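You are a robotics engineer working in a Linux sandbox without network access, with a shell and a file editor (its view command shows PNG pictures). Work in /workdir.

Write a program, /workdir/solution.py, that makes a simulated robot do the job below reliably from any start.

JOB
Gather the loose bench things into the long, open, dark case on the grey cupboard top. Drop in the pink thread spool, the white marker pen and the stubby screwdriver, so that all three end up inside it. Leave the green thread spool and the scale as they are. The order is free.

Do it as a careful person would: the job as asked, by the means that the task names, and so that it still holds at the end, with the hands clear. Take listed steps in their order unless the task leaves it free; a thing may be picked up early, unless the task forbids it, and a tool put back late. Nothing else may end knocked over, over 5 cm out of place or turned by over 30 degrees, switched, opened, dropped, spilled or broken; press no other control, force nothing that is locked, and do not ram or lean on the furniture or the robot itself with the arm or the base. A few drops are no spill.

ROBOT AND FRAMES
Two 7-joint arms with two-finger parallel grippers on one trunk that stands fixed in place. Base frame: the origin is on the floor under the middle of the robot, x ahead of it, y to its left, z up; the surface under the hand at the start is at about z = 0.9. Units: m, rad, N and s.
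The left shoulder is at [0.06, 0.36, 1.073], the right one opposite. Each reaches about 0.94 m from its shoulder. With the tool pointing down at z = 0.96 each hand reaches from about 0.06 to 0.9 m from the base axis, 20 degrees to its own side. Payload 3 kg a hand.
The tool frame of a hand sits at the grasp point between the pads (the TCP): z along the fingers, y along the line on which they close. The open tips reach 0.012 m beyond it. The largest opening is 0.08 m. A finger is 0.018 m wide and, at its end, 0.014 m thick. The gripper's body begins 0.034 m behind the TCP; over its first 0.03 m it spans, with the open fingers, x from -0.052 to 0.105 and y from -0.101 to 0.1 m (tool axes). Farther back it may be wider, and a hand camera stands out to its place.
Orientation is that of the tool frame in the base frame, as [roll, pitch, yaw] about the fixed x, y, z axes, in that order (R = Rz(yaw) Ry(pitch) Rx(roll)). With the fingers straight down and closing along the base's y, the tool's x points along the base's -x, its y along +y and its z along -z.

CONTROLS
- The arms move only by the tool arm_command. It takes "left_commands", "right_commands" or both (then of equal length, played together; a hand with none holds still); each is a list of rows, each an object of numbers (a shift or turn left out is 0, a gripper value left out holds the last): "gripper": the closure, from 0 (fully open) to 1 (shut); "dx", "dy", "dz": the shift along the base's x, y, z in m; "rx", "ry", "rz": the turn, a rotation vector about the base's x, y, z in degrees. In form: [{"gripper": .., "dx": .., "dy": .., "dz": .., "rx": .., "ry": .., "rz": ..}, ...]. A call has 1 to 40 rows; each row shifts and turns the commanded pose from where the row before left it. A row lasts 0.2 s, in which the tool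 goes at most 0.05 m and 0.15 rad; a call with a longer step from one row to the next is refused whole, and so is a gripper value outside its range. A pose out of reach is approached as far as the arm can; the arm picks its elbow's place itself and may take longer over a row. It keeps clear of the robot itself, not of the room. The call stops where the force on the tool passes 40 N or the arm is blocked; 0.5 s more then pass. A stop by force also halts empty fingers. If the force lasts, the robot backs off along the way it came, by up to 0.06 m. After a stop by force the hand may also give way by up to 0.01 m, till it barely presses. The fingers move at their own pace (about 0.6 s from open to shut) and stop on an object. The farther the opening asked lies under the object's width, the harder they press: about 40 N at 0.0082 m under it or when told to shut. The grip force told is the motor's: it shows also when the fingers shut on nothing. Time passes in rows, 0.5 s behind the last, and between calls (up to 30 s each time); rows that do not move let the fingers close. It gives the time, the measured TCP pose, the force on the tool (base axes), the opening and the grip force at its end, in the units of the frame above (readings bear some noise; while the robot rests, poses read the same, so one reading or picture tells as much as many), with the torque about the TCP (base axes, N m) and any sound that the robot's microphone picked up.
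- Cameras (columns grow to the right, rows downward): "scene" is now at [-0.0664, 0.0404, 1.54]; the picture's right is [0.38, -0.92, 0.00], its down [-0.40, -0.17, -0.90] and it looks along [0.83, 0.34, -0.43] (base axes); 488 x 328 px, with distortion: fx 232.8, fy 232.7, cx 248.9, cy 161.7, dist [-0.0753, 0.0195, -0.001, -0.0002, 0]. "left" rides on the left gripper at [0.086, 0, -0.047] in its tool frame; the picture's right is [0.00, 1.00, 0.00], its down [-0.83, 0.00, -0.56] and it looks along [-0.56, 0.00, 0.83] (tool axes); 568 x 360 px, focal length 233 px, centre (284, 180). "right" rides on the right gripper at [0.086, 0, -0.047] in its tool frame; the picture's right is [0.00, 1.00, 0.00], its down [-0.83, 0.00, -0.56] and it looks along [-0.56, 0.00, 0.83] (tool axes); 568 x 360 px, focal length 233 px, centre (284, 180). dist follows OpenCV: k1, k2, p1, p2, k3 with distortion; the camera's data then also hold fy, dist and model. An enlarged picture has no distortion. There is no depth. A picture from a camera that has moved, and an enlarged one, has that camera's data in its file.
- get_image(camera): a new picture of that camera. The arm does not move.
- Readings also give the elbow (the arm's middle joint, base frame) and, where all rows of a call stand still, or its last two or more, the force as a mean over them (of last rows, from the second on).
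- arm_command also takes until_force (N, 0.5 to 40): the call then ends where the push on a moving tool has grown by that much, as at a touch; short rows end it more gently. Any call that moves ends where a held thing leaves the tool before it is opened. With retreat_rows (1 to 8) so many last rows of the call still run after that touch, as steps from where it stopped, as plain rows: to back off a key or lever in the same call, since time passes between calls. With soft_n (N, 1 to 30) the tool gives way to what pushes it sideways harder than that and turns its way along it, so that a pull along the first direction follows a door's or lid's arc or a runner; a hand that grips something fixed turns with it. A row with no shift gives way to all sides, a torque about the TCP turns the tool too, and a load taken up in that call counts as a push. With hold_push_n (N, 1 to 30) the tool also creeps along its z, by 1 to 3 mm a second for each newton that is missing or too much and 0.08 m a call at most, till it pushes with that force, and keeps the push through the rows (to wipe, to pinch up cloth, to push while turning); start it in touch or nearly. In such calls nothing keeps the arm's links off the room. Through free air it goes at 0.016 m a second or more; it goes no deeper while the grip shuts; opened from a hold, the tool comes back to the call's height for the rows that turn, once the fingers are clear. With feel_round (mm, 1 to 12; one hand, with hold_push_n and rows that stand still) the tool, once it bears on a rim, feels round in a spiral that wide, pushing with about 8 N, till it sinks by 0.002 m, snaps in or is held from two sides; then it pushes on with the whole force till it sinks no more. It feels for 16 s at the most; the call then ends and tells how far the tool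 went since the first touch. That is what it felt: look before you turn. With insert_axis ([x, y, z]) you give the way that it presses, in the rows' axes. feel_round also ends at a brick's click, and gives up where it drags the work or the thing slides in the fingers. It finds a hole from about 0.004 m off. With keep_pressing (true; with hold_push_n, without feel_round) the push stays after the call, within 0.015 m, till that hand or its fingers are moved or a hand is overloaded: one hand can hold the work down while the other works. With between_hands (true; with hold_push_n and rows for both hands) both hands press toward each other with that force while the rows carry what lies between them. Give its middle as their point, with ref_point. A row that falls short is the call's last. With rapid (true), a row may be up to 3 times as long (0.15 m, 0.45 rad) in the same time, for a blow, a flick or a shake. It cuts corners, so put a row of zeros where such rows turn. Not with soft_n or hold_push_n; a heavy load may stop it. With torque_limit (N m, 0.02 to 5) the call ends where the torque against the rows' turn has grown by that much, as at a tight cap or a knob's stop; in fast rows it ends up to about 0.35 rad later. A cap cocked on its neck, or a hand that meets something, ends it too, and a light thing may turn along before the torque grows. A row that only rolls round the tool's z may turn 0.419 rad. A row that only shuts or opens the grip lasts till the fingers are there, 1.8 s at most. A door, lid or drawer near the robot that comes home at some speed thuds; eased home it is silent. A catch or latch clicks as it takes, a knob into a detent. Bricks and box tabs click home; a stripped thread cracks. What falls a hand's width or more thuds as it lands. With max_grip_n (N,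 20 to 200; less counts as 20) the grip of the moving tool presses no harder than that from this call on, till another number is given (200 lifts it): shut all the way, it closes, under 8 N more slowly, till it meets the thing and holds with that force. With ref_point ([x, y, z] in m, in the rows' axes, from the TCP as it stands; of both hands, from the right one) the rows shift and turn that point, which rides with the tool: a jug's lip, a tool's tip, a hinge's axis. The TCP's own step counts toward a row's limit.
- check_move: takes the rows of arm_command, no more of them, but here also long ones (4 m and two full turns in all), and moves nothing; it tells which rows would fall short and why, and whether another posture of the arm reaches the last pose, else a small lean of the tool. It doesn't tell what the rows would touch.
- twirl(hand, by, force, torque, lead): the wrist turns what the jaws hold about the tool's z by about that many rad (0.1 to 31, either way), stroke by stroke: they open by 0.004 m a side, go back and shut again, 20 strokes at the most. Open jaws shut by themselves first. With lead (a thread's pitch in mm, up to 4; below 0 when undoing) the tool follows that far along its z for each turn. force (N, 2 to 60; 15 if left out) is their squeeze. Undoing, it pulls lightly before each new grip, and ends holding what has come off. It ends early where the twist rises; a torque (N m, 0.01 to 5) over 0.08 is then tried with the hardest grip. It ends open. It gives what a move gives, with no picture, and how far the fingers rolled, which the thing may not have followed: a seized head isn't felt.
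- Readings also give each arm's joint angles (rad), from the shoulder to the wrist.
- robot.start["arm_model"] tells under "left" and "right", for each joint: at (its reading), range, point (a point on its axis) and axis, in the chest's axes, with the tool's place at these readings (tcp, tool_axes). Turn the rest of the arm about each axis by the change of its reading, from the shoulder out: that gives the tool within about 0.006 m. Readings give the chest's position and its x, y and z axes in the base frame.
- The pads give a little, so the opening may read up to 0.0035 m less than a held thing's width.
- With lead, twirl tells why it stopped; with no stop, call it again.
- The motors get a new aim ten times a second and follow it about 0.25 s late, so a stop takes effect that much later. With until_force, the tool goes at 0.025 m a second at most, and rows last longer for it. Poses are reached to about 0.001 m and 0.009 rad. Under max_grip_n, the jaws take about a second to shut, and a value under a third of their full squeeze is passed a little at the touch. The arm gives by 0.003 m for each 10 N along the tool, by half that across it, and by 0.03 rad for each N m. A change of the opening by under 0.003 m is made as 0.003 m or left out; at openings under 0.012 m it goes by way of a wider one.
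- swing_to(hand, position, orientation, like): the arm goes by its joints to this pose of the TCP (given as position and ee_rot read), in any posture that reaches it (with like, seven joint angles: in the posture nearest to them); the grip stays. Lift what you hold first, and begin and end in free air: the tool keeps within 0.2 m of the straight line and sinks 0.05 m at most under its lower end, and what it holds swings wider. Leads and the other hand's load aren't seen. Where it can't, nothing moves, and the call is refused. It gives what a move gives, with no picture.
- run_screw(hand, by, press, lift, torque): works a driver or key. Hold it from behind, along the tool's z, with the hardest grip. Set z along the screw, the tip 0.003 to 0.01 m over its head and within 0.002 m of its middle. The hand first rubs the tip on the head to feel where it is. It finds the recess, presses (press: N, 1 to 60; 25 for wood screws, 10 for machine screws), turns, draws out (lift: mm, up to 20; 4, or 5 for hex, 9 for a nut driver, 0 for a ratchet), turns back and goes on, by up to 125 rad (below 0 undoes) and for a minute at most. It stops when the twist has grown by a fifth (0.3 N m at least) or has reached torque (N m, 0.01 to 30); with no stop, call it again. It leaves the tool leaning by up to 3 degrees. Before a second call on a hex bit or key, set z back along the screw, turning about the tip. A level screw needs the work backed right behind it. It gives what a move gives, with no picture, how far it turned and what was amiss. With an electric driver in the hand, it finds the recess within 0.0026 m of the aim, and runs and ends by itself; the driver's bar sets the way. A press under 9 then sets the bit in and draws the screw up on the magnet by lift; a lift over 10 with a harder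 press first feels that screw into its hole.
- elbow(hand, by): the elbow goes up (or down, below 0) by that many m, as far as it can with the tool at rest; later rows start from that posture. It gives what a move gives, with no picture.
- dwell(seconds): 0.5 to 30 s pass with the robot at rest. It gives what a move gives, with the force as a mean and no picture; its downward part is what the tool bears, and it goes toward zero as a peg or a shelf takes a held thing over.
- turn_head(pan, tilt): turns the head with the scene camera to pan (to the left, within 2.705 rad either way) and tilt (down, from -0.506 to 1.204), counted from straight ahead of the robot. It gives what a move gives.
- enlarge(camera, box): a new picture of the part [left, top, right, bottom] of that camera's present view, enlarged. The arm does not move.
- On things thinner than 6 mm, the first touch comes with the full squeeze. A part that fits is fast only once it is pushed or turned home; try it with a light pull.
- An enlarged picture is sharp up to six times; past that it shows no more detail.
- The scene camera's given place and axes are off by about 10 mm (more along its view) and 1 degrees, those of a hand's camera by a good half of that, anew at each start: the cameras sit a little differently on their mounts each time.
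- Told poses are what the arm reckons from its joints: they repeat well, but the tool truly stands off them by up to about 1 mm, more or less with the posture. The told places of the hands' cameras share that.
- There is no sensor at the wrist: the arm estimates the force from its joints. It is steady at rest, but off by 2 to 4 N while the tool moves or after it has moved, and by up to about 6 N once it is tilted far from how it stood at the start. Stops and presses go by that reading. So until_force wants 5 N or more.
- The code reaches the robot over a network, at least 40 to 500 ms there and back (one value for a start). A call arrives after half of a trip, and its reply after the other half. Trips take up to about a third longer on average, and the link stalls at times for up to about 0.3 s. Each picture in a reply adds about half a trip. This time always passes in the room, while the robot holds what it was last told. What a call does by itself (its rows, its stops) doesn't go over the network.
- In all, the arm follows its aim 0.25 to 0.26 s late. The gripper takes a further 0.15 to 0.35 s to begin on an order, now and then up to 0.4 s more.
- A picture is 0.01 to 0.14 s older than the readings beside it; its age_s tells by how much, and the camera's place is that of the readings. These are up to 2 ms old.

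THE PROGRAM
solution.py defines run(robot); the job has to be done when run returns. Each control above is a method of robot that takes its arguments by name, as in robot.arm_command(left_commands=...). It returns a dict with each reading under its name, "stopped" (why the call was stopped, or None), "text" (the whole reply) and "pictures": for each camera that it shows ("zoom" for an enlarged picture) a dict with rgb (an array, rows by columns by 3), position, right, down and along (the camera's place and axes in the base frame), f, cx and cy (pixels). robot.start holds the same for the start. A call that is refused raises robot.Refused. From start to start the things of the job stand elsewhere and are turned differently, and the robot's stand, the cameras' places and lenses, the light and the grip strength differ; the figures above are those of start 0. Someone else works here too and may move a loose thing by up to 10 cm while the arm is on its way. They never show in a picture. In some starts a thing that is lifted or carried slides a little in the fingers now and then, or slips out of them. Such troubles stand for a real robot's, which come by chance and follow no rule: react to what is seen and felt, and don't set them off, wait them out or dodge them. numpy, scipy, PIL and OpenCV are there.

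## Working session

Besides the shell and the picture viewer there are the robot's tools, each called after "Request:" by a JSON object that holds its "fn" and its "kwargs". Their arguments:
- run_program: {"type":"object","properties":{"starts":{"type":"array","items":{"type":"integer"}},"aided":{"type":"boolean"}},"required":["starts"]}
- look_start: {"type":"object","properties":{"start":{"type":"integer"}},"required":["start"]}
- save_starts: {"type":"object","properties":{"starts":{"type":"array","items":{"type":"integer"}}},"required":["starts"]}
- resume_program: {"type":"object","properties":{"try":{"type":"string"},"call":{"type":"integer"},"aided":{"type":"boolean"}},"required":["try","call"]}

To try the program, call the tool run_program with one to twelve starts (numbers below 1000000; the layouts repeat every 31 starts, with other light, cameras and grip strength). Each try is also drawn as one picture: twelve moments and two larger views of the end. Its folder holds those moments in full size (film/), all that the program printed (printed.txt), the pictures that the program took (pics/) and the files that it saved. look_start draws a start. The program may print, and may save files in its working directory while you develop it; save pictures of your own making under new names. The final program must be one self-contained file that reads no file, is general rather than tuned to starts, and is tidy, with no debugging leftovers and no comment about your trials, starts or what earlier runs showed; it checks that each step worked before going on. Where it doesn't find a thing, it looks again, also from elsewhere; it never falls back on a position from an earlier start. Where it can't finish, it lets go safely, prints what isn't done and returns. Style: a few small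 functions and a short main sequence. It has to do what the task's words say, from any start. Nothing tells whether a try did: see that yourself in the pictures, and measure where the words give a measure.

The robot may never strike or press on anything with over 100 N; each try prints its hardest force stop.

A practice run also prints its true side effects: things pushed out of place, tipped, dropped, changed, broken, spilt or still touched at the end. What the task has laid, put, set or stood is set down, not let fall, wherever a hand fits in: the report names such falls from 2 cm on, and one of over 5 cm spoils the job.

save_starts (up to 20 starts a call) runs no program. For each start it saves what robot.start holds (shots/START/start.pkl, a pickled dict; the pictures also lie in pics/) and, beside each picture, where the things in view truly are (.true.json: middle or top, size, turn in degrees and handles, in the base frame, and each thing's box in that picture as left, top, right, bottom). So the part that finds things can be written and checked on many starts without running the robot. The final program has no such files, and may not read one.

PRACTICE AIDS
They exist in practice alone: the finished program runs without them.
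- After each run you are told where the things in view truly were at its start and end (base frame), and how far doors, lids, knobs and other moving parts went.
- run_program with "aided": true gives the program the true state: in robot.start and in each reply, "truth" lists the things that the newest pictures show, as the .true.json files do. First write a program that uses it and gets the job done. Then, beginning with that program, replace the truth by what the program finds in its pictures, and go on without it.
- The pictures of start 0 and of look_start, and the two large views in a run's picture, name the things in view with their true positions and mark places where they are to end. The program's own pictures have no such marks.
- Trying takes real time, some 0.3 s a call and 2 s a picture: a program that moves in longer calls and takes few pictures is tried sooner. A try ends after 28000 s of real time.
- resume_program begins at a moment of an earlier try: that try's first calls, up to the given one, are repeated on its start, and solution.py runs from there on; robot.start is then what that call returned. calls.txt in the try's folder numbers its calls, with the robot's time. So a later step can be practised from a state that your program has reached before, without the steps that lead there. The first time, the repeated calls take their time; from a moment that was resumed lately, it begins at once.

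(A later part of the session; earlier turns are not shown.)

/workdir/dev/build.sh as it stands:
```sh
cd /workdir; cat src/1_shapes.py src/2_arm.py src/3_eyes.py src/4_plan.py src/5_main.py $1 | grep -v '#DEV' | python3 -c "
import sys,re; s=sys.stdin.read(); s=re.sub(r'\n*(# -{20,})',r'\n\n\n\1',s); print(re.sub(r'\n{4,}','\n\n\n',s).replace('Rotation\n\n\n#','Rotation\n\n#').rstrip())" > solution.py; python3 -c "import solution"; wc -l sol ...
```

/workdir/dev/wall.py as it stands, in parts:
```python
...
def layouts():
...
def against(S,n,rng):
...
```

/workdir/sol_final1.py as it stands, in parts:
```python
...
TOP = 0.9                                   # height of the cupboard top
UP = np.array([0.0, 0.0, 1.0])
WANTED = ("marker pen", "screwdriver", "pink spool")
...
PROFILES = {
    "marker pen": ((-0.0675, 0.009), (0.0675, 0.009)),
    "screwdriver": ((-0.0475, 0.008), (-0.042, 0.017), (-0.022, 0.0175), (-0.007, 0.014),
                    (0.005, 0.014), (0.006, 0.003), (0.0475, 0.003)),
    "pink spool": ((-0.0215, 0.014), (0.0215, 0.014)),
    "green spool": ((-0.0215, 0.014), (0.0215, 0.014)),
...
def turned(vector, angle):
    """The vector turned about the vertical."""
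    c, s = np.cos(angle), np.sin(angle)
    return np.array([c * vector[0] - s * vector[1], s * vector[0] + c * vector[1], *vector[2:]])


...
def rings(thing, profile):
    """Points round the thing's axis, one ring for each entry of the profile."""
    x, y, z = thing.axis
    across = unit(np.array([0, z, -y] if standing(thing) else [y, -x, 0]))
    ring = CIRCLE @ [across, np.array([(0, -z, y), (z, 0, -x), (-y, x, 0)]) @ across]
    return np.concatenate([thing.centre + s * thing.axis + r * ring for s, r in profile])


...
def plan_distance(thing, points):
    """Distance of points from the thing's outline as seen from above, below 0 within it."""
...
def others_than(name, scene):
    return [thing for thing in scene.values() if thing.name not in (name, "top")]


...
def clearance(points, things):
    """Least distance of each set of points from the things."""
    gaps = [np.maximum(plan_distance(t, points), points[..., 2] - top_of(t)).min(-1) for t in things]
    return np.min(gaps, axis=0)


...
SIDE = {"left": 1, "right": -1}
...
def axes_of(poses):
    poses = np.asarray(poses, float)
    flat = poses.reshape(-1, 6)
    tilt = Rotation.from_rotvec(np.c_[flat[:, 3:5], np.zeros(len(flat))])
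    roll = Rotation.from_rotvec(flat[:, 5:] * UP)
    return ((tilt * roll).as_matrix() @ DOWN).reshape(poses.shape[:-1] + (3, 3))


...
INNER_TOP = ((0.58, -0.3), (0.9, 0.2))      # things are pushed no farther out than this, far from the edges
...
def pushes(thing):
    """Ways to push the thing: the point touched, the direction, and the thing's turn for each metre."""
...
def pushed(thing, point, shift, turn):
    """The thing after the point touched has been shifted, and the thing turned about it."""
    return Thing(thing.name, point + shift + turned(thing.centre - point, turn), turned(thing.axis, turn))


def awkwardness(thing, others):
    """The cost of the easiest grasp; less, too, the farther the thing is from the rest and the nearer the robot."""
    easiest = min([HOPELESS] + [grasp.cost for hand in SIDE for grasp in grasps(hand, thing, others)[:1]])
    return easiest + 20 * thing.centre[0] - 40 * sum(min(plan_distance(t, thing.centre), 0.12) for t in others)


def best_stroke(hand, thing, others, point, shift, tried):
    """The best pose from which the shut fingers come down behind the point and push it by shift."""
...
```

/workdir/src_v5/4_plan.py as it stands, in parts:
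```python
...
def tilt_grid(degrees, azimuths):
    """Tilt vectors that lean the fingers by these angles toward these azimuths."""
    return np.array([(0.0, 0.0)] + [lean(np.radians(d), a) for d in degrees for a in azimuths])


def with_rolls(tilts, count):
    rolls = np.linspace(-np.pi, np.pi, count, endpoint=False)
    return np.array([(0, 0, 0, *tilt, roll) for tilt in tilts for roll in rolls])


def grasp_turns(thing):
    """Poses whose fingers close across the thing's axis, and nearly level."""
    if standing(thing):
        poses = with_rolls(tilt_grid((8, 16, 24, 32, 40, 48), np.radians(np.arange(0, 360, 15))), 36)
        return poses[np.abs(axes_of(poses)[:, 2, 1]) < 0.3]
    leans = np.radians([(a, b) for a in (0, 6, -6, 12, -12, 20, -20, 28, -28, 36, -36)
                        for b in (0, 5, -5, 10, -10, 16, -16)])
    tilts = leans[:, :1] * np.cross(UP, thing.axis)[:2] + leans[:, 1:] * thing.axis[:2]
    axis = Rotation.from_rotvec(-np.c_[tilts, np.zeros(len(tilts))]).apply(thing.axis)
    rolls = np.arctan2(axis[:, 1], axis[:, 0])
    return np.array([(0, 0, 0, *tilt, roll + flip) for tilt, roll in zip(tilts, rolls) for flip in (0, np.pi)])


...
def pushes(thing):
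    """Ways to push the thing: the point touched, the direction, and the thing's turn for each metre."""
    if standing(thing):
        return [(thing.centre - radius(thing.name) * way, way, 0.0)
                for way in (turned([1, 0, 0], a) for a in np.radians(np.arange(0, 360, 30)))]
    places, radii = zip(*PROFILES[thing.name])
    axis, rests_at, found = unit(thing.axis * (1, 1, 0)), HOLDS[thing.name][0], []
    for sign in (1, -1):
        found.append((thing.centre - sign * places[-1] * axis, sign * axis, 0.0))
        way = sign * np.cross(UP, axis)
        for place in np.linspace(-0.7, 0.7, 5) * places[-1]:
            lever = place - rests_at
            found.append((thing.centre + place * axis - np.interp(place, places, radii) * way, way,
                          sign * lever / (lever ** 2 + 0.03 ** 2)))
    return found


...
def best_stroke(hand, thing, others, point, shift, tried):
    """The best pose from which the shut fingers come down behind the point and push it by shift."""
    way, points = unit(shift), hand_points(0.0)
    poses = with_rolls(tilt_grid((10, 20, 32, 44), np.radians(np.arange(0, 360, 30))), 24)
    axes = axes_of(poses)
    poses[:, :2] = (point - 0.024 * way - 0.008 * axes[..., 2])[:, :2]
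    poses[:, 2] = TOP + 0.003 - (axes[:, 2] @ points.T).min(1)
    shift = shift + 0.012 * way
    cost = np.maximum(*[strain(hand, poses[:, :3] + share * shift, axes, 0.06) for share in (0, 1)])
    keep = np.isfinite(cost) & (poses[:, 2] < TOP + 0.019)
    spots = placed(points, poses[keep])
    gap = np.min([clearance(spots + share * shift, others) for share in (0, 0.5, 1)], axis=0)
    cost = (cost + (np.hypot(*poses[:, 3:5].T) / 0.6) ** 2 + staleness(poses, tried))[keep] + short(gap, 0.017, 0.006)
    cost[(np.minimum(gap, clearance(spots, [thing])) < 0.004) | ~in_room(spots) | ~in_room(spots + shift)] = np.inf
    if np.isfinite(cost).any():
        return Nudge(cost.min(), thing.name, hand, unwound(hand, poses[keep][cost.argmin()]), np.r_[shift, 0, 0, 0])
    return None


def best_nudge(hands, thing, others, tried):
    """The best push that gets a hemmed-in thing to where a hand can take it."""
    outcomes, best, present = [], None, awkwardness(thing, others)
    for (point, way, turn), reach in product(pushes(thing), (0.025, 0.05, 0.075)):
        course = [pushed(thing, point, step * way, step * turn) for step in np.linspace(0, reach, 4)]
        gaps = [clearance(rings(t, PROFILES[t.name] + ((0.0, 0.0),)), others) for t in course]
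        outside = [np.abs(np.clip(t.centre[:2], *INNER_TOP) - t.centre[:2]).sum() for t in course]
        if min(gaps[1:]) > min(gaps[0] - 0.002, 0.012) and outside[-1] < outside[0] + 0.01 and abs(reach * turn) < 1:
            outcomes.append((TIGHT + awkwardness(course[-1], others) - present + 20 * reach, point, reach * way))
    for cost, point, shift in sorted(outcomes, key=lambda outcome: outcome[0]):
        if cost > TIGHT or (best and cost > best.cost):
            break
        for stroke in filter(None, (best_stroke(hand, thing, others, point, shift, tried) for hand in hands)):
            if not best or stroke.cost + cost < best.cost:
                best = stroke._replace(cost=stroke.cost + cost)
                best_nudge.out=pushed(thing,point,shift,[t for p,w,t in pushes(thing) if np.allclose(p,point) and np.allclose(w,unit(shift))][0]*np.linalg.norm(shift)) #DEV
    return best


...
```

```bash
cd /workdir; cat src/3_eyes.py; ls runs | tail -30
```

```text
# ---------------------------------------------------------------- seeing

# A picture is laid out flat on the top, cell by cell.  Each of its inks tells from 0 to 1 how
# much a cell has of one look (dark, white, ...), and is NaN where the cell is hidden.
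View = namedtuple("View", "eye colours inks")
Match = namedtuple("Match", "strength likeness share")
CELL = 0.002
CORNER = np.array([0.40, -0.62])
GROUND = np.dstack([*(CELL * np.mgrid[:400, :540] + CORNER[:, None, None]), np.full((400, 540), TOP)])
WORKTOP = (np.abs(GROUND[..., 0] - 0.8) < 0.32) & (np.abs(GROUND[..., 1] + 0.02) < 0.42)
PAD_MIDDLE, PAD_SPAN = np.array([0.0, 0.0438, 0.0906]), 0.092     # the open fingers' dark pads, in camera axes
THREAD, FLANGE = ((-0.0165, 0.0127), (0.0165, 0.0127)), ((0.0175, 0.014), (0.0215, 0.014))
SHAFT, TIP = ((0.006, 0.003), (0.034, 0.003)), ((0.034, 0.003), (0.0475, 0.0025))
HANDLE = PROFILES["screwdriver"][:5]
# For each thing: the ink that gives it away, the ink it is drawn in, and its parts as (ink, profile, rise).
LOOKS = {"case": ("dark", "dark", ()), "scale": ("dark", "dark", ()),
         "screwdriver": ("dark spot", "dark spot", ((0.05, SHAFT, 0), (1.6, TIP, 0), (1, HANDLE, 0))),
         "marker pen": ("white", "white", ((1, ((-0.0665, 0.007), (0.0665, 0.007)), 0.0025),)),
         "pink spool": ("pink", "pink or white", ((1, THREAD, 0), (0.6, FLANGE, 0))),
         "green spool": ("green", "green or wood", ((1, THREAD, 0), (1, FLANGE, 0)))}


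def opened(image, size):
    """The image without bright details narrower than size."""
    return cv2.morphologyEx(image, cv2.MORPH_OPEN, np.ones((size, size)))


def closed(image, size):
    """The image without dark details narrower than size."""
    return cv2.morphologyEx(image, cv2.MORPH_CLOSE, np.ones((size, size)))


def pad_centre(rgb, left):
    """The middle of the dark pad in the lower part of the picture that starts at this column."""
    window = cv2.GaussianBlur(rgb[222:, left:left + 160].astype("f4"), (0, 0), 0.8)
    light = window.mean(2)
    tint = window / np.median(rgb[270:350, 230:338], axis=(0, 1))
    light[np.abs(tint[..., 2] - tint[..., 0]) > 0.45 * tint.mean(2) + 0.03] = 255      # the pad has no colour
    dark = light < 1.7 * cv2.blur(light, (25, 25))[12:-12, 12:-12].min()
    _, _, stats, centres = cv2.connectedComponentsWithStats(opened(dark.astype("u1"), 7))
    sized = np.nonzero((stats[:, 4] > 1200) & (stats[:, 4] < 4200))[0]
    return centres[sized[0]] + (left + 0.5, 222.5) if len(sized) == 1 else np.full(2, np.nan)


def mount_error(picture):
    """How the camera is shifted and turned on its mount, from where it sees the open fingers; None if unclear."""
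    pads = np.array([pad_centre(picture["rgb"], left) for left in (70, 338)])
    rays = (pads - (picture["cx"], picture["cy"])) / picture["f"]
    span = rays[1] - rays[0]
    roll = -np.arctan2(span[1], span[0])
    shift = PAD_MIDDLE - turned(np.r_[rays.mean(0), 1], roll) * PAD_SPAN / np.linalg.norm(span)
    return (shift, roll) if np.linalg.norm(shift) < 0.03 and abs(roll) < 0.035 else None


def paint(canvas, points, value):
    """Fill the hull of the points, given as column and row."""
    hull = cv2.convexHull(np.round(np.clip(points, -2e4, 2e4) * 16).astype("i4"))
    cv2.fillConvexPoly(canvas, hull, value, shift=4)


def flatten(picture, eye, axes, screens):
    """The picture's colours on the top's cells, relative to the top's grey; NaN where screened or out of view."""
    def pixels(points):
        local = (points - eye) @ axes
        return picture["f"] * local[..., :2] / np.maximum(local[..., 2:], 0.004) + (picture["cx"], picture["cy"]) - 0.5

    screened = np.zeros(picture["rgb"].shape[:2], "u1")
    for points in screens:
        paint(screened, pixels(points), 1)
    rgb = cv2.GaussianBlur(picture["rgb"].astype("f4"), (0, 0), 0.7)
    rgb[cv2.dilate(screened, np.ones((19, 19))) > 0] = np.nan
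    colours = cv2.remap(rgb, pixels(GROUND).astype("f4"), None, cv2.INTER_LINEAR, borderValue=(np.nan,) * 3)
    colours[((GROUND - eye) @ axes[:, 2] < 0.01) | (np.linalg.norm(GROUND - eye, axis=2) > 5 * (eye[2] - TOP))] = np.nan
    sample = np.vstack([colours[WORKTOP & np.isfinite(colours[..., 0])], np.median(picture["rgb"], axis=(0, 1))])
    return colours / np.median(sample[sample.mean(1) >= 0.55 * np.percentile(sample.mean(1), 85)], axis=0)


def ramp(values, low, high):
    return np.clip((values - low) / (high - low), 0, 1).astype("f4")


def inks_of(colours):
    """How much each cell has of each look."""
    light = colours.mean(2)
    around = cv2.medianBlur(np.clip(80 * np.where(light > 0.55, light, 1), 0, 255).astype("u1"), 41) / 80
    red, green, blue = np.moveaxis(colours / (light[..., None] + 0.1), 2, 0)
    pink = ramp(np.minimum(red - green, 2 * (blue - green) + 0.2), 0.08, 0.4)
    blob, speck = (light / closed(np.fmin(light + 0.01, 1.1), size) for size in (41, 7))
    disc = cv2.getStructuringElement(cv2.MORPH_ELLIPSE, (19, 19))
    ridge = light / np.maximum(cv2.morphologyEx(np.fmin(light, 3), cv2.MORPH_OPEN, disc), 0.55)
    return {"dark": ramp(light / np.clip(around, 0.8, 1.2), 0.62, 0.35),
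            "dark spot": 0.6 * ramp(blob, 0.75, 0.35) + 0.4 * ramp(speck, 0.93, 0.75),
            "white": (ramp(light / around, 0.85, 1.3) + ramp(ridge, 1.05, 1.45)) / 2 * (1 - pink),
            "pink": pink, "pink or white": np.maximum(pink, 0.6 * ramp(light / around, 1.0, 1.3)),
            "green": ramp(green - np.maximum(red, blue), 0.05, 0.25), "green or wood": ramp(green - blue, 0.05, 0.3)}


def view_of(picture, mount, screens):
    shift, roll = mount or (np.zeros(3), 0.0)
    axes = np.stack([picture["right"], picture["down"], picture["along"]], axis=1)
    eye = picture["position"] + axes @ shift
    colours = flatten(picture, eye, axes @ Rotation.from_rotvec(roll * UP).as_matrix(), screens)
    return View(eye, colours, inks_of(colours))


def look(arm, *load):
    """A view from the hand's camera, without the fingers and their load."""
    screens = [np.array(list(product(*box))) for box in finger_boxes(arm.width)] + list(load)
    return view_of(arm.picture(), arm.mount, [placed(points, arm.pose) for points in screens])


def shadow(view, points):
    """The cells (column, row) in front of which the view shows these points."""
    stretch = (view.eye[2] - TOP) / np.maximum(view.eye[2] - points[..., 2:], 0.004)
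    return ((view.eye[:2] + (points[..., :2] - view.eye[:2]) * stretch - CORNER) / CELL)[..., ::-1]


def corners(box, low=-0.5):
    """The corners of the box, or of its part from the level low (-0.5 to 0.5) upward."""
    shares = np.array(list(product((-0.5, 0.5), (-0.5, 0.5), (low, 0.5))))
    return box.centre + (shares * BOXES[box.name]) @ box_frame(box).T


def outlines(view, thing):
    """The thing's convex parts, each as its ink and its cells; the later ones hide the earlier."""
    if thing.name in BOXES:
        return [(1, shadow(view, corners(thing)))]
    if "spool" in thing.name and (view.eye - thing.centre) @ thing.axis < 0:
        thing = thing._replace(axis=-thing.axis)
    return [(value, shadow(view, rings(thing, profile) + rise * UP)) for value, profile, rise in LOOKS[thing.name][2]]


def match(view, thing):
    """Draw the thing and compare: how strongly and how purely the view shows it, and the share in sight."""
    parts, size = outlines(view, thing), GROUND.shape[1::-1]
    cells = np.vstack([points for _, points in parts])
    low = np.clip(cells.min(0) - 9, 0, np.subtract(size, 1)).astype(int)
    high = np.clip(cells.max(0) + 10, 1, size).astype(int)
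    ink = view.inks[LOOKS[thing.name][1]][low[1]:high[1], low[0]:high[0]]
    drawing = np.zeros(ink.shape, "f4")
    for value, points in parts:
        paint(drawing, points - low, value)
    near = (cv2.dilate(drawing, np.ones((15, 15))) > 0) & np.isfinite(ink)
    if thing.name in BOXES and view.eye[2] < TOP + 0.29:        # from near by, only its edges count
        near &= cv2.erode(drawing, np.ones((13, 13))) == 0
    if near.sum() < 30:
        return Match(0.0, 0.0, 0.0)
    drawn = cv2.GaussianBlur(drawing, (0, 0), 0.5 + 1.5 * np.linalg.norm(view.eye - thing.centre))[near]
    share = drawn.sum() / (drawing.sum() + 1)
    drawn, ink = drawn - drawn.mean(), ink[near] - ink[near].mean()
    strength = drawn @ ink / np.sqrt(drawn @ drawn + 1)
    return Match(strength, strength / np.sqrt(ink @ ink + 0.008 * ink.size), share)


def fit(views, thing, stiffness=0.0):
    """The pose nearby that the views show most strongly; stiffness holds it back where they show little."""
    half = half_length(thing.name)

    def moved(move):
        return Thing(thing.name, thing.centre + (*move[:2], 0), turned(thing.axis, move[2] / half))

    def cost(move):
        return stiffness * move @ move - sum(match(view, moved(move)).strength for view in views)

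    options = {"initial_simplex": (0.003 + 0.08 * half) * np.eye(4, 3, -1), "xatol": 4e-4, "fatol": np.inf}
    return moved(minimize(cost, np.zeros(3), method="Nelder-Mead", options=options).x)


def postures(name, place):
    """The ways in which a thing may rest at this place, each in all its directions."""
    axes = [turned([1.0, 0, 0], np.pi * turn / 12) for turn in range(12)]
    if name in BOXES:
        return [[Thing(name, np.r_[place, TOP + BOXES[name][2] / 2], axis) for axis in axes]]
    middle = np.r_[place, TOP + radius(name)]
    if name == "screwdriver":
        return [[Thing(name, middle - HOLDS[name][0] * axis, axis) for axis in unit(sign * np.array(axes) - dip * UP)]
                for sign in (1, -1) for dip in (0, 0.22)]
    lying = [Thing(name, middle, axis) for axis in axes]
    upright = [Thing(name, np.r_[place, TOP + half_length(name)], UP)]
    return {"marker pen": [lying], "pink spool": [lying, upright], "green spool": [upright]}[name]


def strokes(length):
    """Filters that take the mean along a line of this length, one for each direction."""
    offsets = CELL * (np.mgrid[:71, :71] - 35)
    for angle in np.radians(np.arange(0, 180, 10)):
        along, across = np.abs(turned(offsets, angle))
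        line = (along < length / 2) * np.maximum(1 - across / CELL, 0)
        yield line / line.sum()


def hints(view, name, area):
    """The places within the area where a spot of the thing's shape and ink stands out most."""
    height, width = (BOXES[name][2] / 2, 0.12) if name in BOXES else (radius(name), 2 * radius(name))
    ink = cv2.remap(view.inks[LOOKS[name][0]], shadow(view, GROUND + height * UP).astype("f4"), None, cv2.INTER_NEAREST)
    ink = np.nan_to_num(ink, nan=0.15 if name == "marker pen" else 0.0)
    spots = cv2.GaussianBlur(ink, (0, 0), 0.3 * width / CELL) - cv2.blur(ink, (int(4 * width / CELL),) * 2)
    if name == "marker pen":
        spots = np.max([cv2.filter2D(spots, -1, line) for line in strokes(2 * half_length(name))], axis=0)
    spots, places = spots * area, []
    while len(places) < (3 if name in BOXES else 6) and spots.max() > 0.03:
        peak = np.unravel_index(spots.argmax(), spots.shape)
        _, labels = cv2.connectedComponents((spots > (0.9 if name == "marker pen" else 0.6) * spots[peak]).astype("u1"))
        blob = labels == labels[peak]
        blob[blob] = np.linalg.norm(GROUND[blob] - GROUND[peak], axis=1) < 2 * half_length(name)
        places.append(GROUND[blob].mean(0)[:2])
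        spots[cv2.dilate(blob.astype("u1"), np.ones((int(max(width, half_length(name)) / CELL),) * 2)) > 0] = 0
    return places


def score(view, thing):
    """The thing's likeness; less where much of it is hidden, or where a supposed pen runs on like an edge."""
    own = match(view, thing)
    beyond = [match(view, thing._replace(centre=thing.centre + ends * half_length(thing.name) * thing.axis)).likeness
              for ends in (-2, 2) if thing.name == "marker pen"]
    return own.likeness * min(own.share / 0.8, 1) ** 0.5 - 0.5 * max([0] + beyond)


def candidates(view, name, area):
    """The few poses within the area in which the view looks most like the thing."""
    def likeness(thing):
        return match(view, thing).likeness

    guesses = [[max(things, key=likeness) for things in postures(name, place)] for place in hints(view, name, area)]
    guesses.sort(key=lambda things: -max(score(view, thing) for thing in things))
    return [thing for things in guesses[:2] for thing in things]


def search(views, name, area, least, known=()):
    """The pose on which the views agree best, a known one favoured; None if its score stays under least."""
    def support(own, thing):
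        shares = np.array([match(view, thing).share for view in views])
        scores = [score(view, fit([view], thing, 2e3)) if share > 0.1 else 0 for view, share in zip(views, shares)]
        return (own + shares @ scores / (shares.sum() + 0.1)) / 2 + sum(0.025 * thing.axis @ old.axis for old in known)

    fits = [(view, fit([view], guess)) for view in views for guess in (*candidates(view, name, area), *known)]
    best = sorted(((score(view, thing), thing) for view, thing in fits), key=lambda each: -each[0])[:5]
    ranked = sorted(((support(*each), each[1]) for each in best), key=lambda each: -each[0])
    INFO[name]=ranked #DEV
    return fit(views, ranked[0][1]) if ranked and ranked[0][0] > least else None
INFO={} #DEV


def find_top(views):
    """The cupboard top: the rectangle of its size along whose sides all the views show edges."""
    shades = [np.log(cv2.GaussianBlur(view.colours, (0, 0), 1.5) + 0.1) for view in views]
    middle = []
    for axis, size in enumerate(BOXES["top"][:2]):
        steps = np.nan_to_num([np.abs(np.gradient(shade, axis=axis)).max(2) for shade in shades]).clip(0, 0.012)
        edges, apart = steps.min(0).mean(1 - axis), round(size / CELL)
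        middle.append(CORNER[axis] + CELL * (edges[:-apart] + edges[apart:]).argmax() + size / 2)
    return Thing("top", np.r_[middle, TOP], np.array([1.0, 0, 0]))


def within(view, top):
    """The view without the room beyond the top's edges; the case, being tall, still shows there."""
    beyond = plan_distance(top, GROUND) > 0
    inks = {name: np.where(beyond & (name != "dark"), np.nan, ink) for name, ink in view.inks.items()}
    return view._replace(inks=inks)


def without(view, thing):
    """The view with what the thing covers hidden; light things still show before the case's lower half."""
    inks = {}
    for name, ink in view.inks.items():
        cover = np.zeros(ink.shape, "u1")
        upper_half = thing.name == "case" and "dark" not in name
        for _, points in [(1, shadow(view, corners(thing, 0)))] if upper_half else outlines(view, thing):
            paint(cover, points, 1)
        inks[name] = np.where(cv2.dilate(cover, np.ones((7, 7))), np.nan, ink)
    return view._replace(inks=inks)


def find_things(views, packed=()):
    """The things that the views show on the top, outside the case; those thought packed only if plain to see."""
    scene = {"top": find_top(views[:2])}
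    views, area = [within(view, scene["top"]) for view in views], plan_distance(scene["top"], GROUND) < 0.01
    for name in NAMES:
        if thing := search(views, name, area, 0.72 if name in packed else 0.58):
            scene[name] = thing
            views = [without(view, fit([view], thing, 2e3)) for view in views]
            area = area & (plan_distance(thing, GROUND) > 0)
    return scene


def contents(view, case):
    """The wanted things that a view from above shows in the case, whose own inside is dark and bluish."""
    mouth = np.zeros(GROUND.shape[:2], "u1")
    paint(mouth, shadow(view, corners(fit([view], case), 0.5)), 1)
    inside = (cv2.erode(mouth, np.ones((9, 9))) > 0) & (plan_distance(case, GROUND) < 0.025)
    red, green, blue = np.moveaxis(np.nan_to_num(cv2.GaussianBlur(view.colours, (0, 0), 1.0)), 2, 0) * inside
    light = opened((red > np.maximum(0.32, 0.88 * blue)).astype("u1"), 4)
    pink = red > np.maximum(0.15, 1.25 * green)
    flange = cv2.distanceTransform(closed(light, 5), cv2.DIST_L2, 5)
    handle = ramp((red + green) / 2 / (blue + 0.02), 0.8, 0.95) * (cv2.dilate(light | pink, np.ones((5, 5))) == 0)
    INFO['contents']=((light & ~pink).sum() * CELL ** 2*1e4,pink.sum() * CELL ** 2*1e4,flange.max() * CELL*1e3,cv2.blur(handle, (11, 11)).max()*100) #DEV
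    signs = {"marker pen": (light & ~pink).sum() * CELL ** 2 > 15e-4,
             "pink spool": pink.sum() * CELL ** 2 > 1.5e-4 or flange.max() * CELL > 0.0135,
             "screwdriver": cv2.blur(handle, (11, 11)).max() > 0.7}
    return {name for name in WANTED if signs[name]}


def refresh(view, scene, name):
    """Correct the scene from a close view of the named thing; False if that is not seen about where it was."""
    view = within(view, scene["top"])
    for known in [scene[other] for other in NAMES if other in scene]:
        if known.name == name:
            thing = search([view], name, plan_distance(known, GROUND) < 0.025, 0.45, [known])
            if not thing:
                return False
        else:
            thing = fit([view], known, 5e3)
            INFO[known.name]=match(view,thing) #DEV
            if known.name == "case" or match(view, thing).likeness < 0.7 or displacement(thing, known) > 0.04:
                thing = known
        scene[known.name] = thing
        view = without(view, thing)
    return True


def in_place(view, thing, scene):
    """Whether a close view agrees with the thing's pose, and with none along its axis clearly better."""
    for other in others_than(thing.name, scene):
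        view = without(view, other)
    now = fit([view], thing, 1e4)
    own, *slid = [match(view, now._replace(centre=now.centre + shift * now.axis * (1, 1, 0)))
                  for shift in (0, -0.05, -0.025, 0.025, 0.05)]
    INFO['in_place']=own.likeness,max(slid).strength/(own.strength+1e-6),displacement(now,thing) #DEV
    least, lead, slack = (0.4, 1.2, 0.022) if thing.name == "case" else (0.27, 1.08, 0.012)
    return own.likeness > least and max(slid).strength < lead * own.strength and displacement(now, thing) < slack
013_start85
013_start86
013_start87
013_start88
013_start89
013_start90
014_start100
014_start101
014_start102
014_start103
014_start104
014_start105
014_start106
014_start107
014_start108
014_start109
014_start110
014_start111
015_start112
015_start113
015_start114
015_start115
015_start116
015_start117
015_start118
015_start119
015_start120
015_start121
015_start122
015_start123
```

```bash
cd /workdir/dev; cat vis.py | head -60; cat logger.py; python3 - <<'E'
import sys; sys.argv=['x']
from wall import *
for s,S in layouts().items():
    c=S['case']; print(s,np.round(c.centre[:2],2),'%.0f'%(np.degrees(np.arctan2(c.axis[1],c.axis[0]))%180),'scale',np.round(S['scale'].centre[:2],2),'green',np.round(S['green spool'].centre[:2],2))
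E
cat ../runs/015_start121/printed.txt; sed -n 70,100p ../runs/015_start121/calls.txt | cut -c1-160
```

```text
import sys,time,glob,os; os.environ['OMP_NUM_THREADS']='1'; os.environ['OPENBLAS_NUM_THREADS']='1'; sys.path.insert(0,'/workdir/dev')
from common import *
cv2.setNumThreads(1)
for f in ['1_shapes.py','2_arm.py','3_eyes.py','4_plan.py']: exec(compile(open('/workdir/src/'+f).read(),'/workdir/src/'+f,'exec'))
np.set_printoptions(precision=1,suppress=True,linewidth=200)
TN={'black case of eyelet boxes':'case','kitchen scale':'scale','marker pen':'marker pen','stubby screwdriver':'screwdriver','thread spool':'pink spool'}
class R: pass
def arm_of(l):
    r=R(); r.start=l['reply']; return Arm(r,l['hand'])
def truths(ls,d=None):
    S={}
    if d: S.update(fixed_of(d))
    for t in sum([l['truth'] for l in ls],[]):
        if t['name'] not in TN: continue
        n=TN[t['name']]; a=np.radians(t['yaw'])
        if n=='pink spool' and t['yaw']==0 and t['centre'][0]>0.8 and t['tilt']<1: n='green spool'
        S[n]=Thing(n,np.array(t['centre']),UP if 'spool' in n and t['tilt']<45 else np.array([np.cos(a),np.sin(a),0]))
    return S
def scene_of_start(s): return truths([dict(truth=[dict(t,tilt=t.get('tilt',0)) for t in truth(s)])])
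def load(d):
    L=pickle.load(open(d+'/log.pkl','rb')); M={}
    for h in SIDE:
        if any(l['by']=='calibrate' for l in L): ms=[mount_error(l['pic']) for l in L if l['hand']==h and l['by']=='calibrate']
        else:
            ps=[l['pic'] for l in L if l['hand']==h and arm_of(l).width>0.078 and arm_of(l).pose[2]<1.3]+[l['pic'] for l in L[:2] if l['hand']==h]
            ps.append(dict(json.load(open(f'{d}/pics/000_{h}.json')),rgb=cv2.imread(f'{d}/pics/000_{h}.png')[...,::-1])); ps[-1].update({k:ps[0][k] for k in ('f','cx','cy')})
            ms=[mount_error(p) for p in ps]
        ms=[m for m in ms if m]
        if ms:
            F=np.array([np.r_[m[0],0.1*m[1]] for m in ms]); D=np.linalg.norm(F[:,None]-F,axis=2)
            M[h]=ms[np.argmin(np.minimum(D,0.002).sum(1)+np.abs(F[:,3]))]
        else: M[h]=None
    return [l for l in L if l['by']!='calibrate'],M
def view(l,M):
    a=arm_of(l); a.mount=M[l['hand']]; a.picture=lambda:l['pic']; ld=l['load']
    return look(a,*([] if ld is None else ld if isinstance(ld,tuple) else [ld]))
def rivals(r):
    if not r: return []
    return [round(float(r[0][0]),2)]+[round(float(s),2) for s,t in r if np.linalg.norm(t.centre-r[0][1].centre)>0.07][:1]
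def err(t,u):
    a=np.degrees(np.arctan2(t.axis[1],t.axis[0])-np.arctan2(u.axis[1],u.axis[0])); m=360 if t.name=='screwdriver' else 180
    return np.r_[(t.centre-u.centre)*1000,0 if 'spool' in t.name else (a+m/2)%m-m/2]
def show(v,things=(),inks=('white','dark','pink')):
    a=np.ascontiguousarray(np.clip(np.nan_to_num(v.colours[...,::-1])*130,0,255).astype('u1'))
    b=np.stack([np.nan_to_num(v.inks[k],nan=.5)*255 for k in inks],-1).astype('u1')
    for t in [t for t in things if t.name!="top"]:
        for _,p in outlines(v,t):
            h=cv2.convexHull(np.round(np.clip(p,-2e4,2e4)*16).astype('i4')); cv2.polylines(a,[h],True,(0,255,255),1,shift=4)
    return np.hstack([a[::-1,::-1],b[::-1,::-1]])
RUNS=sorted(glob.glob('/workdir/runs/00[7-9]*')+glob.glob('/workdir/runs/0[1-9]*'))
RUNS=[r for r in RUNS if os.path.exists(r+'/log.pkl')]
from functools import lru_cache
@lru_cache(None)
def fixed_of(d):
    L=pickle.load(open(d+'/log.pkl','rb')); return {n:t for n,t in truths(L).items() if n in('scale','green spool')}
def is_home(l): return abs(arm_of(l).pose[2]-1.36)<0.01 and abs(arm_of(l).pose[0]-0.48)<0.01
def surveys(L):
    for i,l in enumerate(L):
        if l['hand']=='right' and is_home(l) and is_home(L[i-1]):
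            j=i+1
import pickle,sys
LOG=[]
def _picture(self):
    r=self.robot.get_image(camera=self.hand); f=sys._getframe(1); load=None
    if f.f_code.co_name=='look': load=f.f_locals['load'] or None; f=f.f_back
    LOG.append(dict(hand=self.hand,pic=r['pictures'][self.hand],truth=r.get('truth',[]),load=load,by=f.f_code.co_name.replace('look_down','survey'),scene=dict((n,tuple(t)) for n,t in f.f_locals.get('scene',{}).items()),reply={k:v for k,v in self.reply.items() if k not in('pictures','truth','text')}))
    return r['pictures'][self.hand]
Arm.picture=_picture
_run=run
def run(robot):
    try: _run(robot)
    finally: pickle.dump(LOG,open('log.pkl','wb'))
0 [0.9 0.1] 123 scale [ 0.7 -0.2] green [ 1.  -0.1]
1 [1.  0.1] 79 scale [ 0.7 -0.2] green [ 0.9 -0.1]
2 [0.9 0.1] 127 scale [ 0.7 -0.3] green [ 0.9 -0.1]
3 [0.8 0.2] 87 scale [ 0.7 -0.2] green [0.9 0. ]
4 [1.  0.2] 17 scale [ 0.7 -0.3] green [ 1.  -0.2]
5 [0.8 0.1] 87 scale [ 0.7 -0.3] green [ 0.9 -0.2]
6 [0.9 0.1] 45 scale [ 0.7 -0.2] green [ 0.9 -0.1]
7 [ 0.9 -0.1] 175 scale [ 0.7 -0.3] green [ 1.  -0.2]
8 [ 0.8 -0.1] 178 scale [ 0.7 -0.3] green [ 0.9 -0.2]
9 [0.8 0.2] 75 scale [ 0.7 -0.3] green [ 0.9 -0.2]
10 [0.9 0.1] 87 scale [ 0.7 -0.3] green [ 0.9 -0.2]
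11 [0.9 0.1] 55 scale [ 0.7 -0.3] green [ 0.9 -0.2]
12 [0.9 0.2] 131 scale [ 0.7 -0.3] green [ 0.9 -0.1]
13 [1.  0.1] 121 scale [ 0.7 -0.3] green [ 0.9 -0.2]
14 [0.9 0.1] 85 scale [ 0.7 -0.3] green [ 0.9 -0.2]
15 [0.9 0.2] 29 scale [ 0.7 -0.3] green [ 0.9 -0.1]
16 [0.9 0.1] 0 scale [ 0.7 -0.2] green [ 1.  -0.1]
17 [0.9 0.1] 24 scale [ 0.7 -0.3] green [ 0.9 -0.2]
18 [1.  0.1] 104 scale [ 0.7 -0.2] green [ 1.  -0.1]
19 [0.9 0.1] 90 scale [ 0.7 -0.3] green [ 0.9 -0.2]
20 [0.9 0.2] 97 scale [ 0.7 -0.2] green [ 0.9 -0. ]
21 [0.9 0.1] 12 scale [ 0.7 -0.3] green [ 1.  -0.2]
22 [0.9 0.1] 90 scale [ 0.7 -0.3] green [ 0.9 -0.1]
23 [0.9 0.1] 170 scale [ 0.7 -0.3] green [ 1.  -0.2]
24 [0.9 0.2] 79 scale [ 0.7 -0.3] green [ 0.9 -0.1]
25 [ 0.9 -0. ] 33 scale [ 0.7 -0.3] green [ 1.  -0.2]
26 [0.9 0.1] 156 scale [ 0.7 -0.3] green [ 0.9 -0.2]
27 [0.8 0.2] 72 scale [ 0.7 -0.3] green [ 0.8 -0.2]
28 [0.8 0.1] 170 scale [ 0.7 -0.2] green [ 1.  -0.1]
29 [0.8 0.2] 74 scale [ 0.7 -0.3] green [ 0.9 -0.1]
30 [0.9 0.2] 57 scale [ 0.7 -0.2] green [ 0.9 -0. ]
Looking again: the marker pen is not where it was.
Looking again: the right arm fell short: stopped in row 10 (right hand): the held thing left the tool; the commanded pose is now the measured one.
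Not done: not seen in the case: pink spool.
70 164.2 s arm_command
71 168.8 s swing_to
72 170.0 s arm_command
73 170.1 s get_image
74 170.4 s get_image
75 179.2 s arm_command
76 179.3 s get_image
77 180.6 s arm_command
78 185.2 s swing_to
79 200.2 s arm_command
80 200.4 s get_image
81 203.5 s arm_command
82 204.7 s arm_command
83 205.9 s arm_command
84 206.0 s get_image
85 208.9 s arm_command
86 210.3 s arm_command
87 213.5 s arm_command
88 215.3 s arm_command
89 218.0 s swing_to
90 219.5 s arm_command
91 219.6 s get_image
92 219.9 s get_image
93 228.4 s arm_command
94 228.5 s get_image
95 229.8 s arm_command
96 234.4 s swing_to
```

```bash
cd /workdir; python3 - <<'E'
import re
p='src/4_plan.py'; s=open(p).read()
s=s.replace('''        found.append((thing.centre - sign * places[-1] * axis, sign * axis, 0.0))
''','''        for slant in (0, 0.5, -0.5):        # a slanting push on one end swings the thing about the other
            found.append((thing.centre - sign * places[-1] * axis, turned(sign * axis, slant), -slant / places[-1] / 2))
''')
s=s.replace('''    poses = with_rolls(tilt_grid((10, 20, 32, 44), np.radians(np.arange(0, 360, 30))), 24)
    axes = axes_of(poses)
    poses[:, :2] = (point - 0.024 * way - 0.008 * axes[..., 2])[:, :2]
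''','''    poses = with_rolls(tilt_grid((10, 20, 32, 42, 50), np.radians(np.arange(0, 360, 30))), 24)
    poses = squared_to(min(others, key=lambda other: plan_distance(other, point)), poses)
    poses = np.vstack([poses + np.r_[side * np.cross(UP, way), 0, 0, 0] for side in (0, 0.007, -0.007)])
    axes = axes_of(poses)
    aside = np.hypot(*poses[:, :2].T)
    poses[:, :2] += (point - 0.024 * way - 0.008 * axes[..., 2])[:, :2]
''')
s=s.replace('''    keep = np.isfinite(cost) & (poses[:, 2] < TOP + 0.019)
''','''    cost += aside / 0.004
    keep = np.isfinite(cost) & (poses[:, 2] < TOP + 0.019)
''')
s=s.replace('''def grasp_turns(thing):''','''def squared_to(box, poses):
    """The poses turned about the vertical as the box is."""
    heading = np.arctan2(box.axis[1], box.axis[0])
    return np.c_[poses[:, :3], turned(poses[:, 3:5].T, heading).T, poses[:, 5] + heading]


def grasp_turns(thing):''')
s=s.replace("- present + 20 * reach","- present + 8 * reach")
open(p,'w').write(s)
E
cd dev; time sh both.sh wall.py 0
```

```text
2 marker pen dist 32 angle 17 along -16 [85.7  5.6] STUCK
6 marker pen dist 25 angle 8 along 23 [79.7 16.2] STUCK
6 screwdriver dist 28 angle 4 along -22 [82.7 19.6] n17/87 STUCK
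8 screwdriver dist 57 angle 86 along -42 [89.6 -1.6] STUCK
8 pink spool dist 22 angle 7 along 50 [80.3 -4.7] STUCK
10 pink spool dist 33 angle 24 along -29 [85.9  8.1] STUCK
12 marker pen dist 17 angle 3 along 96 [77.5 20.4] STUCK
12 screwdriver dist 30 angle 27 along -15 [83.9 11.2] STUCK
12 pink spool dist 21 angle 21 along 36 [81.2 15.6] STUCK
14 pink spool dist 35 angle 62 along -61 [80.7  0.6] STUCK
18 marker pen dist 51 angle 36 along -62 [87.1  0.8] STUCK
18 screwdriver dist 32 angle 8 along 62 [86.  13.3] STUCK
18 pink spool dist 20 angle 18 along 5 [88.6  8.1] STUCK
20 marker pen dist 35 angle 16 along 72 [84.2 25.1] STUCK
20 screwdriver dist 41 angle 34 along 41 [84.  21.9] STUCK
20 pink spool dist 25 angle 1 along 54 [85.4 23.4] STUCK
22 screwdriver dist 30 angle 32 along -107 [85.9 -2.1] STUCK
22 pink spool dist 27 angle 18 along 72 [86.2 15.8] STUCK
24 marker pen dist 28 angle 9 along -29 [84.3 14.6] STUCK
24 pink spool dist 31 angle 44 along -61 [83.4 11.5] STUCK
26 screwdriver dist 31 angle 27 along -15 [88.3  6.8] STUCK
26 pink spool dist 30 angle 30 along 100 [77.8 11.6] STUCK
30 screwdriver dist 29 angle 19 along 23 [86.8 27.1] STUCK
30 pink spool dist 20 angle 8 along -130 [79.2 13.9] n17/62 STUCK
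[(('marker pen', 'STUCK'), 6), (('marker pen', 'ok0'), 8), (('marker pen', 'ok1'), 2), (('pink spool', 'STUCK'), 10), (('pink spool', 'ok0'), 4), (('pink spool', 'ok1'), 2), (('screwdriver', 'STUCK'), 8), (('screwdriver', 'ok0'), 5), (('screwdriver', 'ok1'), 3)] 83s
1 marker pen dist 13 angle 0 along -25 [89.6 12. ] STUCK
1 pink spool dist 21 angle 8 along 12 [89.5 15.8] STUCK
3 screwdriver dist 18 angle 88 along -173 [80.8  1.9] STUCK
3 pink spool dist 30 angle 16 along -28 [76.4 16.6] STUCK
7 screwdriver dist 28 angle 73 along 183 [ 70.9 -10.1] STUCK
7 pink spool dist 32 angle 24 along 26 [87.5 -0.9] STUCK
9 pink spool dist 23 angle 30 along -50 [73.9 12.9] STUCK
11 screwdriver dist 50 angle 43 along -17 [84.7 18.6] STUCK
13 screwdriver dist 36 angle 29 along -14 [87.4  8. ] STUCK
13 pink spool dist 21 angle 8 along -132 [82.7 18.8] n20/37 n5/62 12.0
15 pink spool dist 30 angle 25 along -113 [78.5 20.7] STUCK
17 pink spool dist 21 angle 27 along -163 [75.6 13. ] n12/87 n-8/87 2.4
19 pink spool dist 26 angle 45 along -23 [84.   6.6] STUCK
21 marker pen dist 49 angle 37 along 7 [86.3 15.4] STUCK
21 screwdriver dist 43 angle 33 along 102 [77.1 12.8] STUCK
23 screwdriver dist 30 angle 79 along 185 [71.6 15.3] STUCK
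23 pink spool dist 10 angle 63 along 165 [72.9 11. ] n14/87 n-7/87 1.7
25 marker pen dist 51 angle 36 along 35 [79.2  2.5] STUCK
25 screwdriver dist 22 angle 2 along 22 [81.8  0.7] STUCK
25 pink spool dist 25 angle 22 along -15 [84.7  3. ] STUCK
27 pink spool dist 33 angle 50 along -64 [71.7 15.1] STUCK
29 marker pen dist 39 angle 25 along -36 [71.4 16.2] STUCK
29 screwdriver dist 44 angle 47 along -10 [71.7 18.8] STUCK
29 pink spool dist 35 angle 44 along 2 [72.8 19.8] STUCK
[(('marker pen', 'STUCK'), 4), (('marker pen', 'ok0'), 8), (('marker pen', 'ok1'), 3), (('pink spool', 'STUCK'), 9), (('pink spool', 'ok0'), 1), (('pink spool', 'ok1'), 2), (('pink spool', 'ok2'), 3), (('screwdriver', 'STUCK'), 8), (('screwdriver', 'ok0'), 5), (('screwdriver', 'ok1'), 2)] 112s
real	1m52.577s
user	3m8.502s
sys	0m4.715s
```

```bash
cd /workdir/dev; cat > why.py <<'E'
from wall import *
Ls=layouts()
for a in sys.argv[1:]:
    s,k=map(int,a.split(',')); n=WANTED[k]; S=Ls[s]; thing=against(S,n,np.random.default_rng(s*3+k)); others=others_than(n,S); c=S['case']
    out=np.cross(UP,c.axis); out*=np.sign(out@(thing.centre-c.centre))
    print(s,n,thing.centre*100,'case heading %.0f'%np.degrees(np.arctan2(c.axis[1],c.axis[0])),'axis in (along,out)',np.array([thing.axis@c.axis,thing.axis@out]))
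    present=awkwardness(thing,others)
    for (point,way,turn) in pushes(thing):
        row=[]
        for reach in (0.025,0.05,0.075):
            course = [pushed(thing, point, step * way, step * turn) for step in np.linspace(0, reach, 4)]
            gaps = [clearance(rings(t, PROFILES[t.name] + ((0.0, 0.0),)), others) for t in course]
            outside = [np.abs(np.clip(t.centre[:2], *INNER_TOP) - t.centre[:2]).sum() for t in course]
            if min(gaps[1:]) <= min(gaps[0] - 0.002, 0.012): row.append('gap%.0f'%(1000*(min(gaps[1:])-gaps[0]))); continue
            if outside[-1] >= outside[0] + 0.01: row.append('out'); continue
            st=[best_stroke(h,thing,others,point,reach*way,[]) for h in SIDE]
            row.append('%.1f:%s'%(awkwardness(course[-1],others)-present,'/'.join('%.0f'%x.cost if x else '-' for x in st)))
        if any(':' in r for r in row): print('   pt dist %.0f'%(1000*plan_distance(c,point)),'way',np.array([way@c.axis,way@out]),*row)
E
python3 why.py 2,0 10,2 12,1 22,2 24,0 3,2 29,1 27,2
```

```text
2 marker pen [85.7  5.6 90.9] case heading 127 axis in (along,out) [ 1.  -0.3]
   pt dist 24 way [0.3 1. ] -1.4:-/- -2.9:-/- -18.9:-/-
   pt dist 17 way [0.3 1. ] -0.9:-/- -1.7:-/- -21.3:-/-
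   pt dist 10 way [0.3 1. ] -0.4:-/- -0.8:-/- gap-7
   pt dist 12 way [-1.   0.3] -0.1:-/- 0.7:-/- 1.5:-/-
   pt dist 12 way [-0.7  0.7] -0.4:-/- -0.3:-/- 0.1:-/-
   pt dist 55 way [-0.3 -1. ] 0.4:-/- gap-22 gap-48
10 pink spool [85.9  8.1 91.4] case heading -93 axis in (along,out) [ 0.9 -0.4]
   pt dist 24 way [-0.9  0.4] -0.6:-/- -1.2:-/- -1.8:-/-
   pt dist 24 way [-0.6  0.8] -0.8:-/- -1.6:-/- -2.5:-/-
   pt dist 24 way [-1.  -0.1] -0.2:-/- -0.3:-/- -16.8:-/-
   pt dist 26 way [0.4 0.9] -0.9:-/- -20.6:-/- -22.5:-/-
   pt dist 23 way [0.4 0.9] -1.2:-/- -17.4:-/- -23.2:-/-
   pt dist 20 way [0.4 0.9] -1.3:-/- -2.7:-/- -22.8:-/-
   pt dist 17 way [0.4 0.9] -1.4:-/- -2.7:-/- -19.3:-/-
   pt dist 14 way [0.4 0.9] -1.2:-/- -2.3:-/- -15.9:-/-
12 screwdriver [83.9 11.2 91.8] case heading 131 axis in (along,out) [ 0.9 -0.5]
   pt dist 29 way [0.5 0.9] -8.2:-/- -19.0:-/- -22.9:-/-
   pt dist 23 way [0.5 0.9] -1.6:-/- -3.2:-/- -21.9:-/-
   pt dist 17 way [0.5 0.9] -1.4:-/- -2.6:-/- -20.3:-/-
   pt dist 19 way [0.5 0.9] -1.0:-/- -2.0:-/- -11.9:-/-
   pt dist 12 way [0.5 0.9] -0.8:-/- -1.5:-/- -2.3:-/-
   pt dist 8 way [-0.9  0.5] -0.3:-/- -0.7:-/- -1.0:-/-
   pt dist 8 way [-1. -0.] 0.0:-/- 0.1:-/- 0.1:-/-
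   pt dist 8 way [-0.6  0.8] -0.6:-/- -1.2:-/- -1.8:-/-
22 pink spool [86.2 15.8 91.4] case heading 90 axis in (along,out) [-1.   0.3]
   pt dist 21 way [-1.   0.3] -0.5:-/- -0.9:-/- -1.4:-/-
   pt dist 21 way [-0.7  0.7] -0.7:-/- -1.4:-/- -2.2:-/-
   pt dist 10 way [0.3 1. ] -1.1:-/- -2.2:-/- -17.7:-/-
   pt dist 12 way [0.3 1. ] -1.4:-/- -2.6:-/- -16.1:-/-
   pt dist 14 way [0.3 1. ] -1.4:-/- -2.9:-/- -19.4:-/-
   pt dist 16 way [0.3 1. ] -1.3:-/- -2.7:-/- -22.8:-/-
   pt dist 19 way [0.3 1. ] -1.1:-/- -16.2:-/- -23.2:-/-
24 marker pen [84.3 14.6 90.9] case heading 79 axis in (along,out) [1.  0.2]
   pt dist 18 way [1.  0.2] -0.1:8/5 -0.3:-/- out
   pt dist 18 way [0.8 0.6] -0.5:-/- -0.9:-/- -1.4:-/-
   pt dist 12 way [-0.2  1. ] -0.4:-/- gap-12 gap-18
   pt dist 16 way [-0.2  1. ] -0.9:-/- -14.3:-/- -22.4:-/-
   pt dist 19 way [-0.2  1. ] -1.5:-/- -3.0:-/- -19.5:-/-
3 pink spool [76.4 16.6 91.4] case heading 87 axis in (along,out) [1.  0.3]
   pt dist 24 way [1.  0.3] -0.4:-/- out out
   pt dist 24 way [0.7 0.7] -0.7:-/- -1.3:-/- out
   pt dist 13 way [-0.3  1. ] -1.1:-/- -2.2:-/- -21.9:-/-
   pt dist 15 way [-0.3  1. ] -1.4:-/- -2.7:-/- -20.6:-/-
   pt dist 17 way [-0.3  1. ] -1.5:-/- -2.9:-/- -21.1:-/-
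   pt dist 19 way [-0.3  1. ] -1.4:-/- -2.7:-/- -22.0:-/-
   pt dist 21 way [-0.3  1. ] -1.1:-/- -9.8:-/- -23.3:-/-
29 screwdriver [71.7 18.8 91.8] case heading 74 axis in (along,out) [0.7 0.7]
   pt dist 9 way [0.7 0.7] -1.0:-/- out out
   pt dist 9 way [0.2 1. ] -1.1:-/- out out
   pt dist 9 way [0.9 0.3] -0.6:-/- out out
   pt dist 8 way [-0.7  0.7] -0.9:-/- -1.8:-/- -2.6:-/-
   pt dist 21 way [-0.7  0.7] -7.9:-/- -19.9:-/- -22.9:-/-
   pt dist 34 way [-0.7  0.7] -11.6:-/- -19.5:-/- -20.4:-/-
   pt dist 54 way [-0.7  0.7] -10.6:-/- -19.7:-/- -21.6:-/-
   pt dist 66 way [-0.7  0.7] -0.7:-/- -19.4:-/- -21.9:-/-
   pt dist 70 way [ 0.7 -0.7] 0.6:0/2 1.1:2/7 out
27 pink spool [71.7 15.1 91.4] case heading 72 axis in (along,out) [-0.6 -0.8]
   pt dist 16 way [0.6 0.8] -1.0:-/- -14.7:-/- out
   pt dist 16 way [0.2 1. ] -1.1:-/- -2.2:-/- -13.0:-/-
   pt dist 16 way [0.9 0.4] -12.0:-/- -20.1:-/- out
   pt dist 35 way [-0.8  0.6] -16.7:-/- -19.9:-/- -21.8:-/-
   pt dist 29 way [-0.8  0.6] -14.6:-/- -20.8:-/- -22.5:-/-
   pt dist 24 way [-0.8  0.6] -1.0:-/- -19.5:-/- -22.7:-/-
   pt dist 18 way [-0.8  0.6] -1.1:-/- -2.2:-/- -3.2:-/-
   pt dist 12 way [-0.8  0.6] -1.0:-/- -1.9:-/- -2.7:-/-
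```

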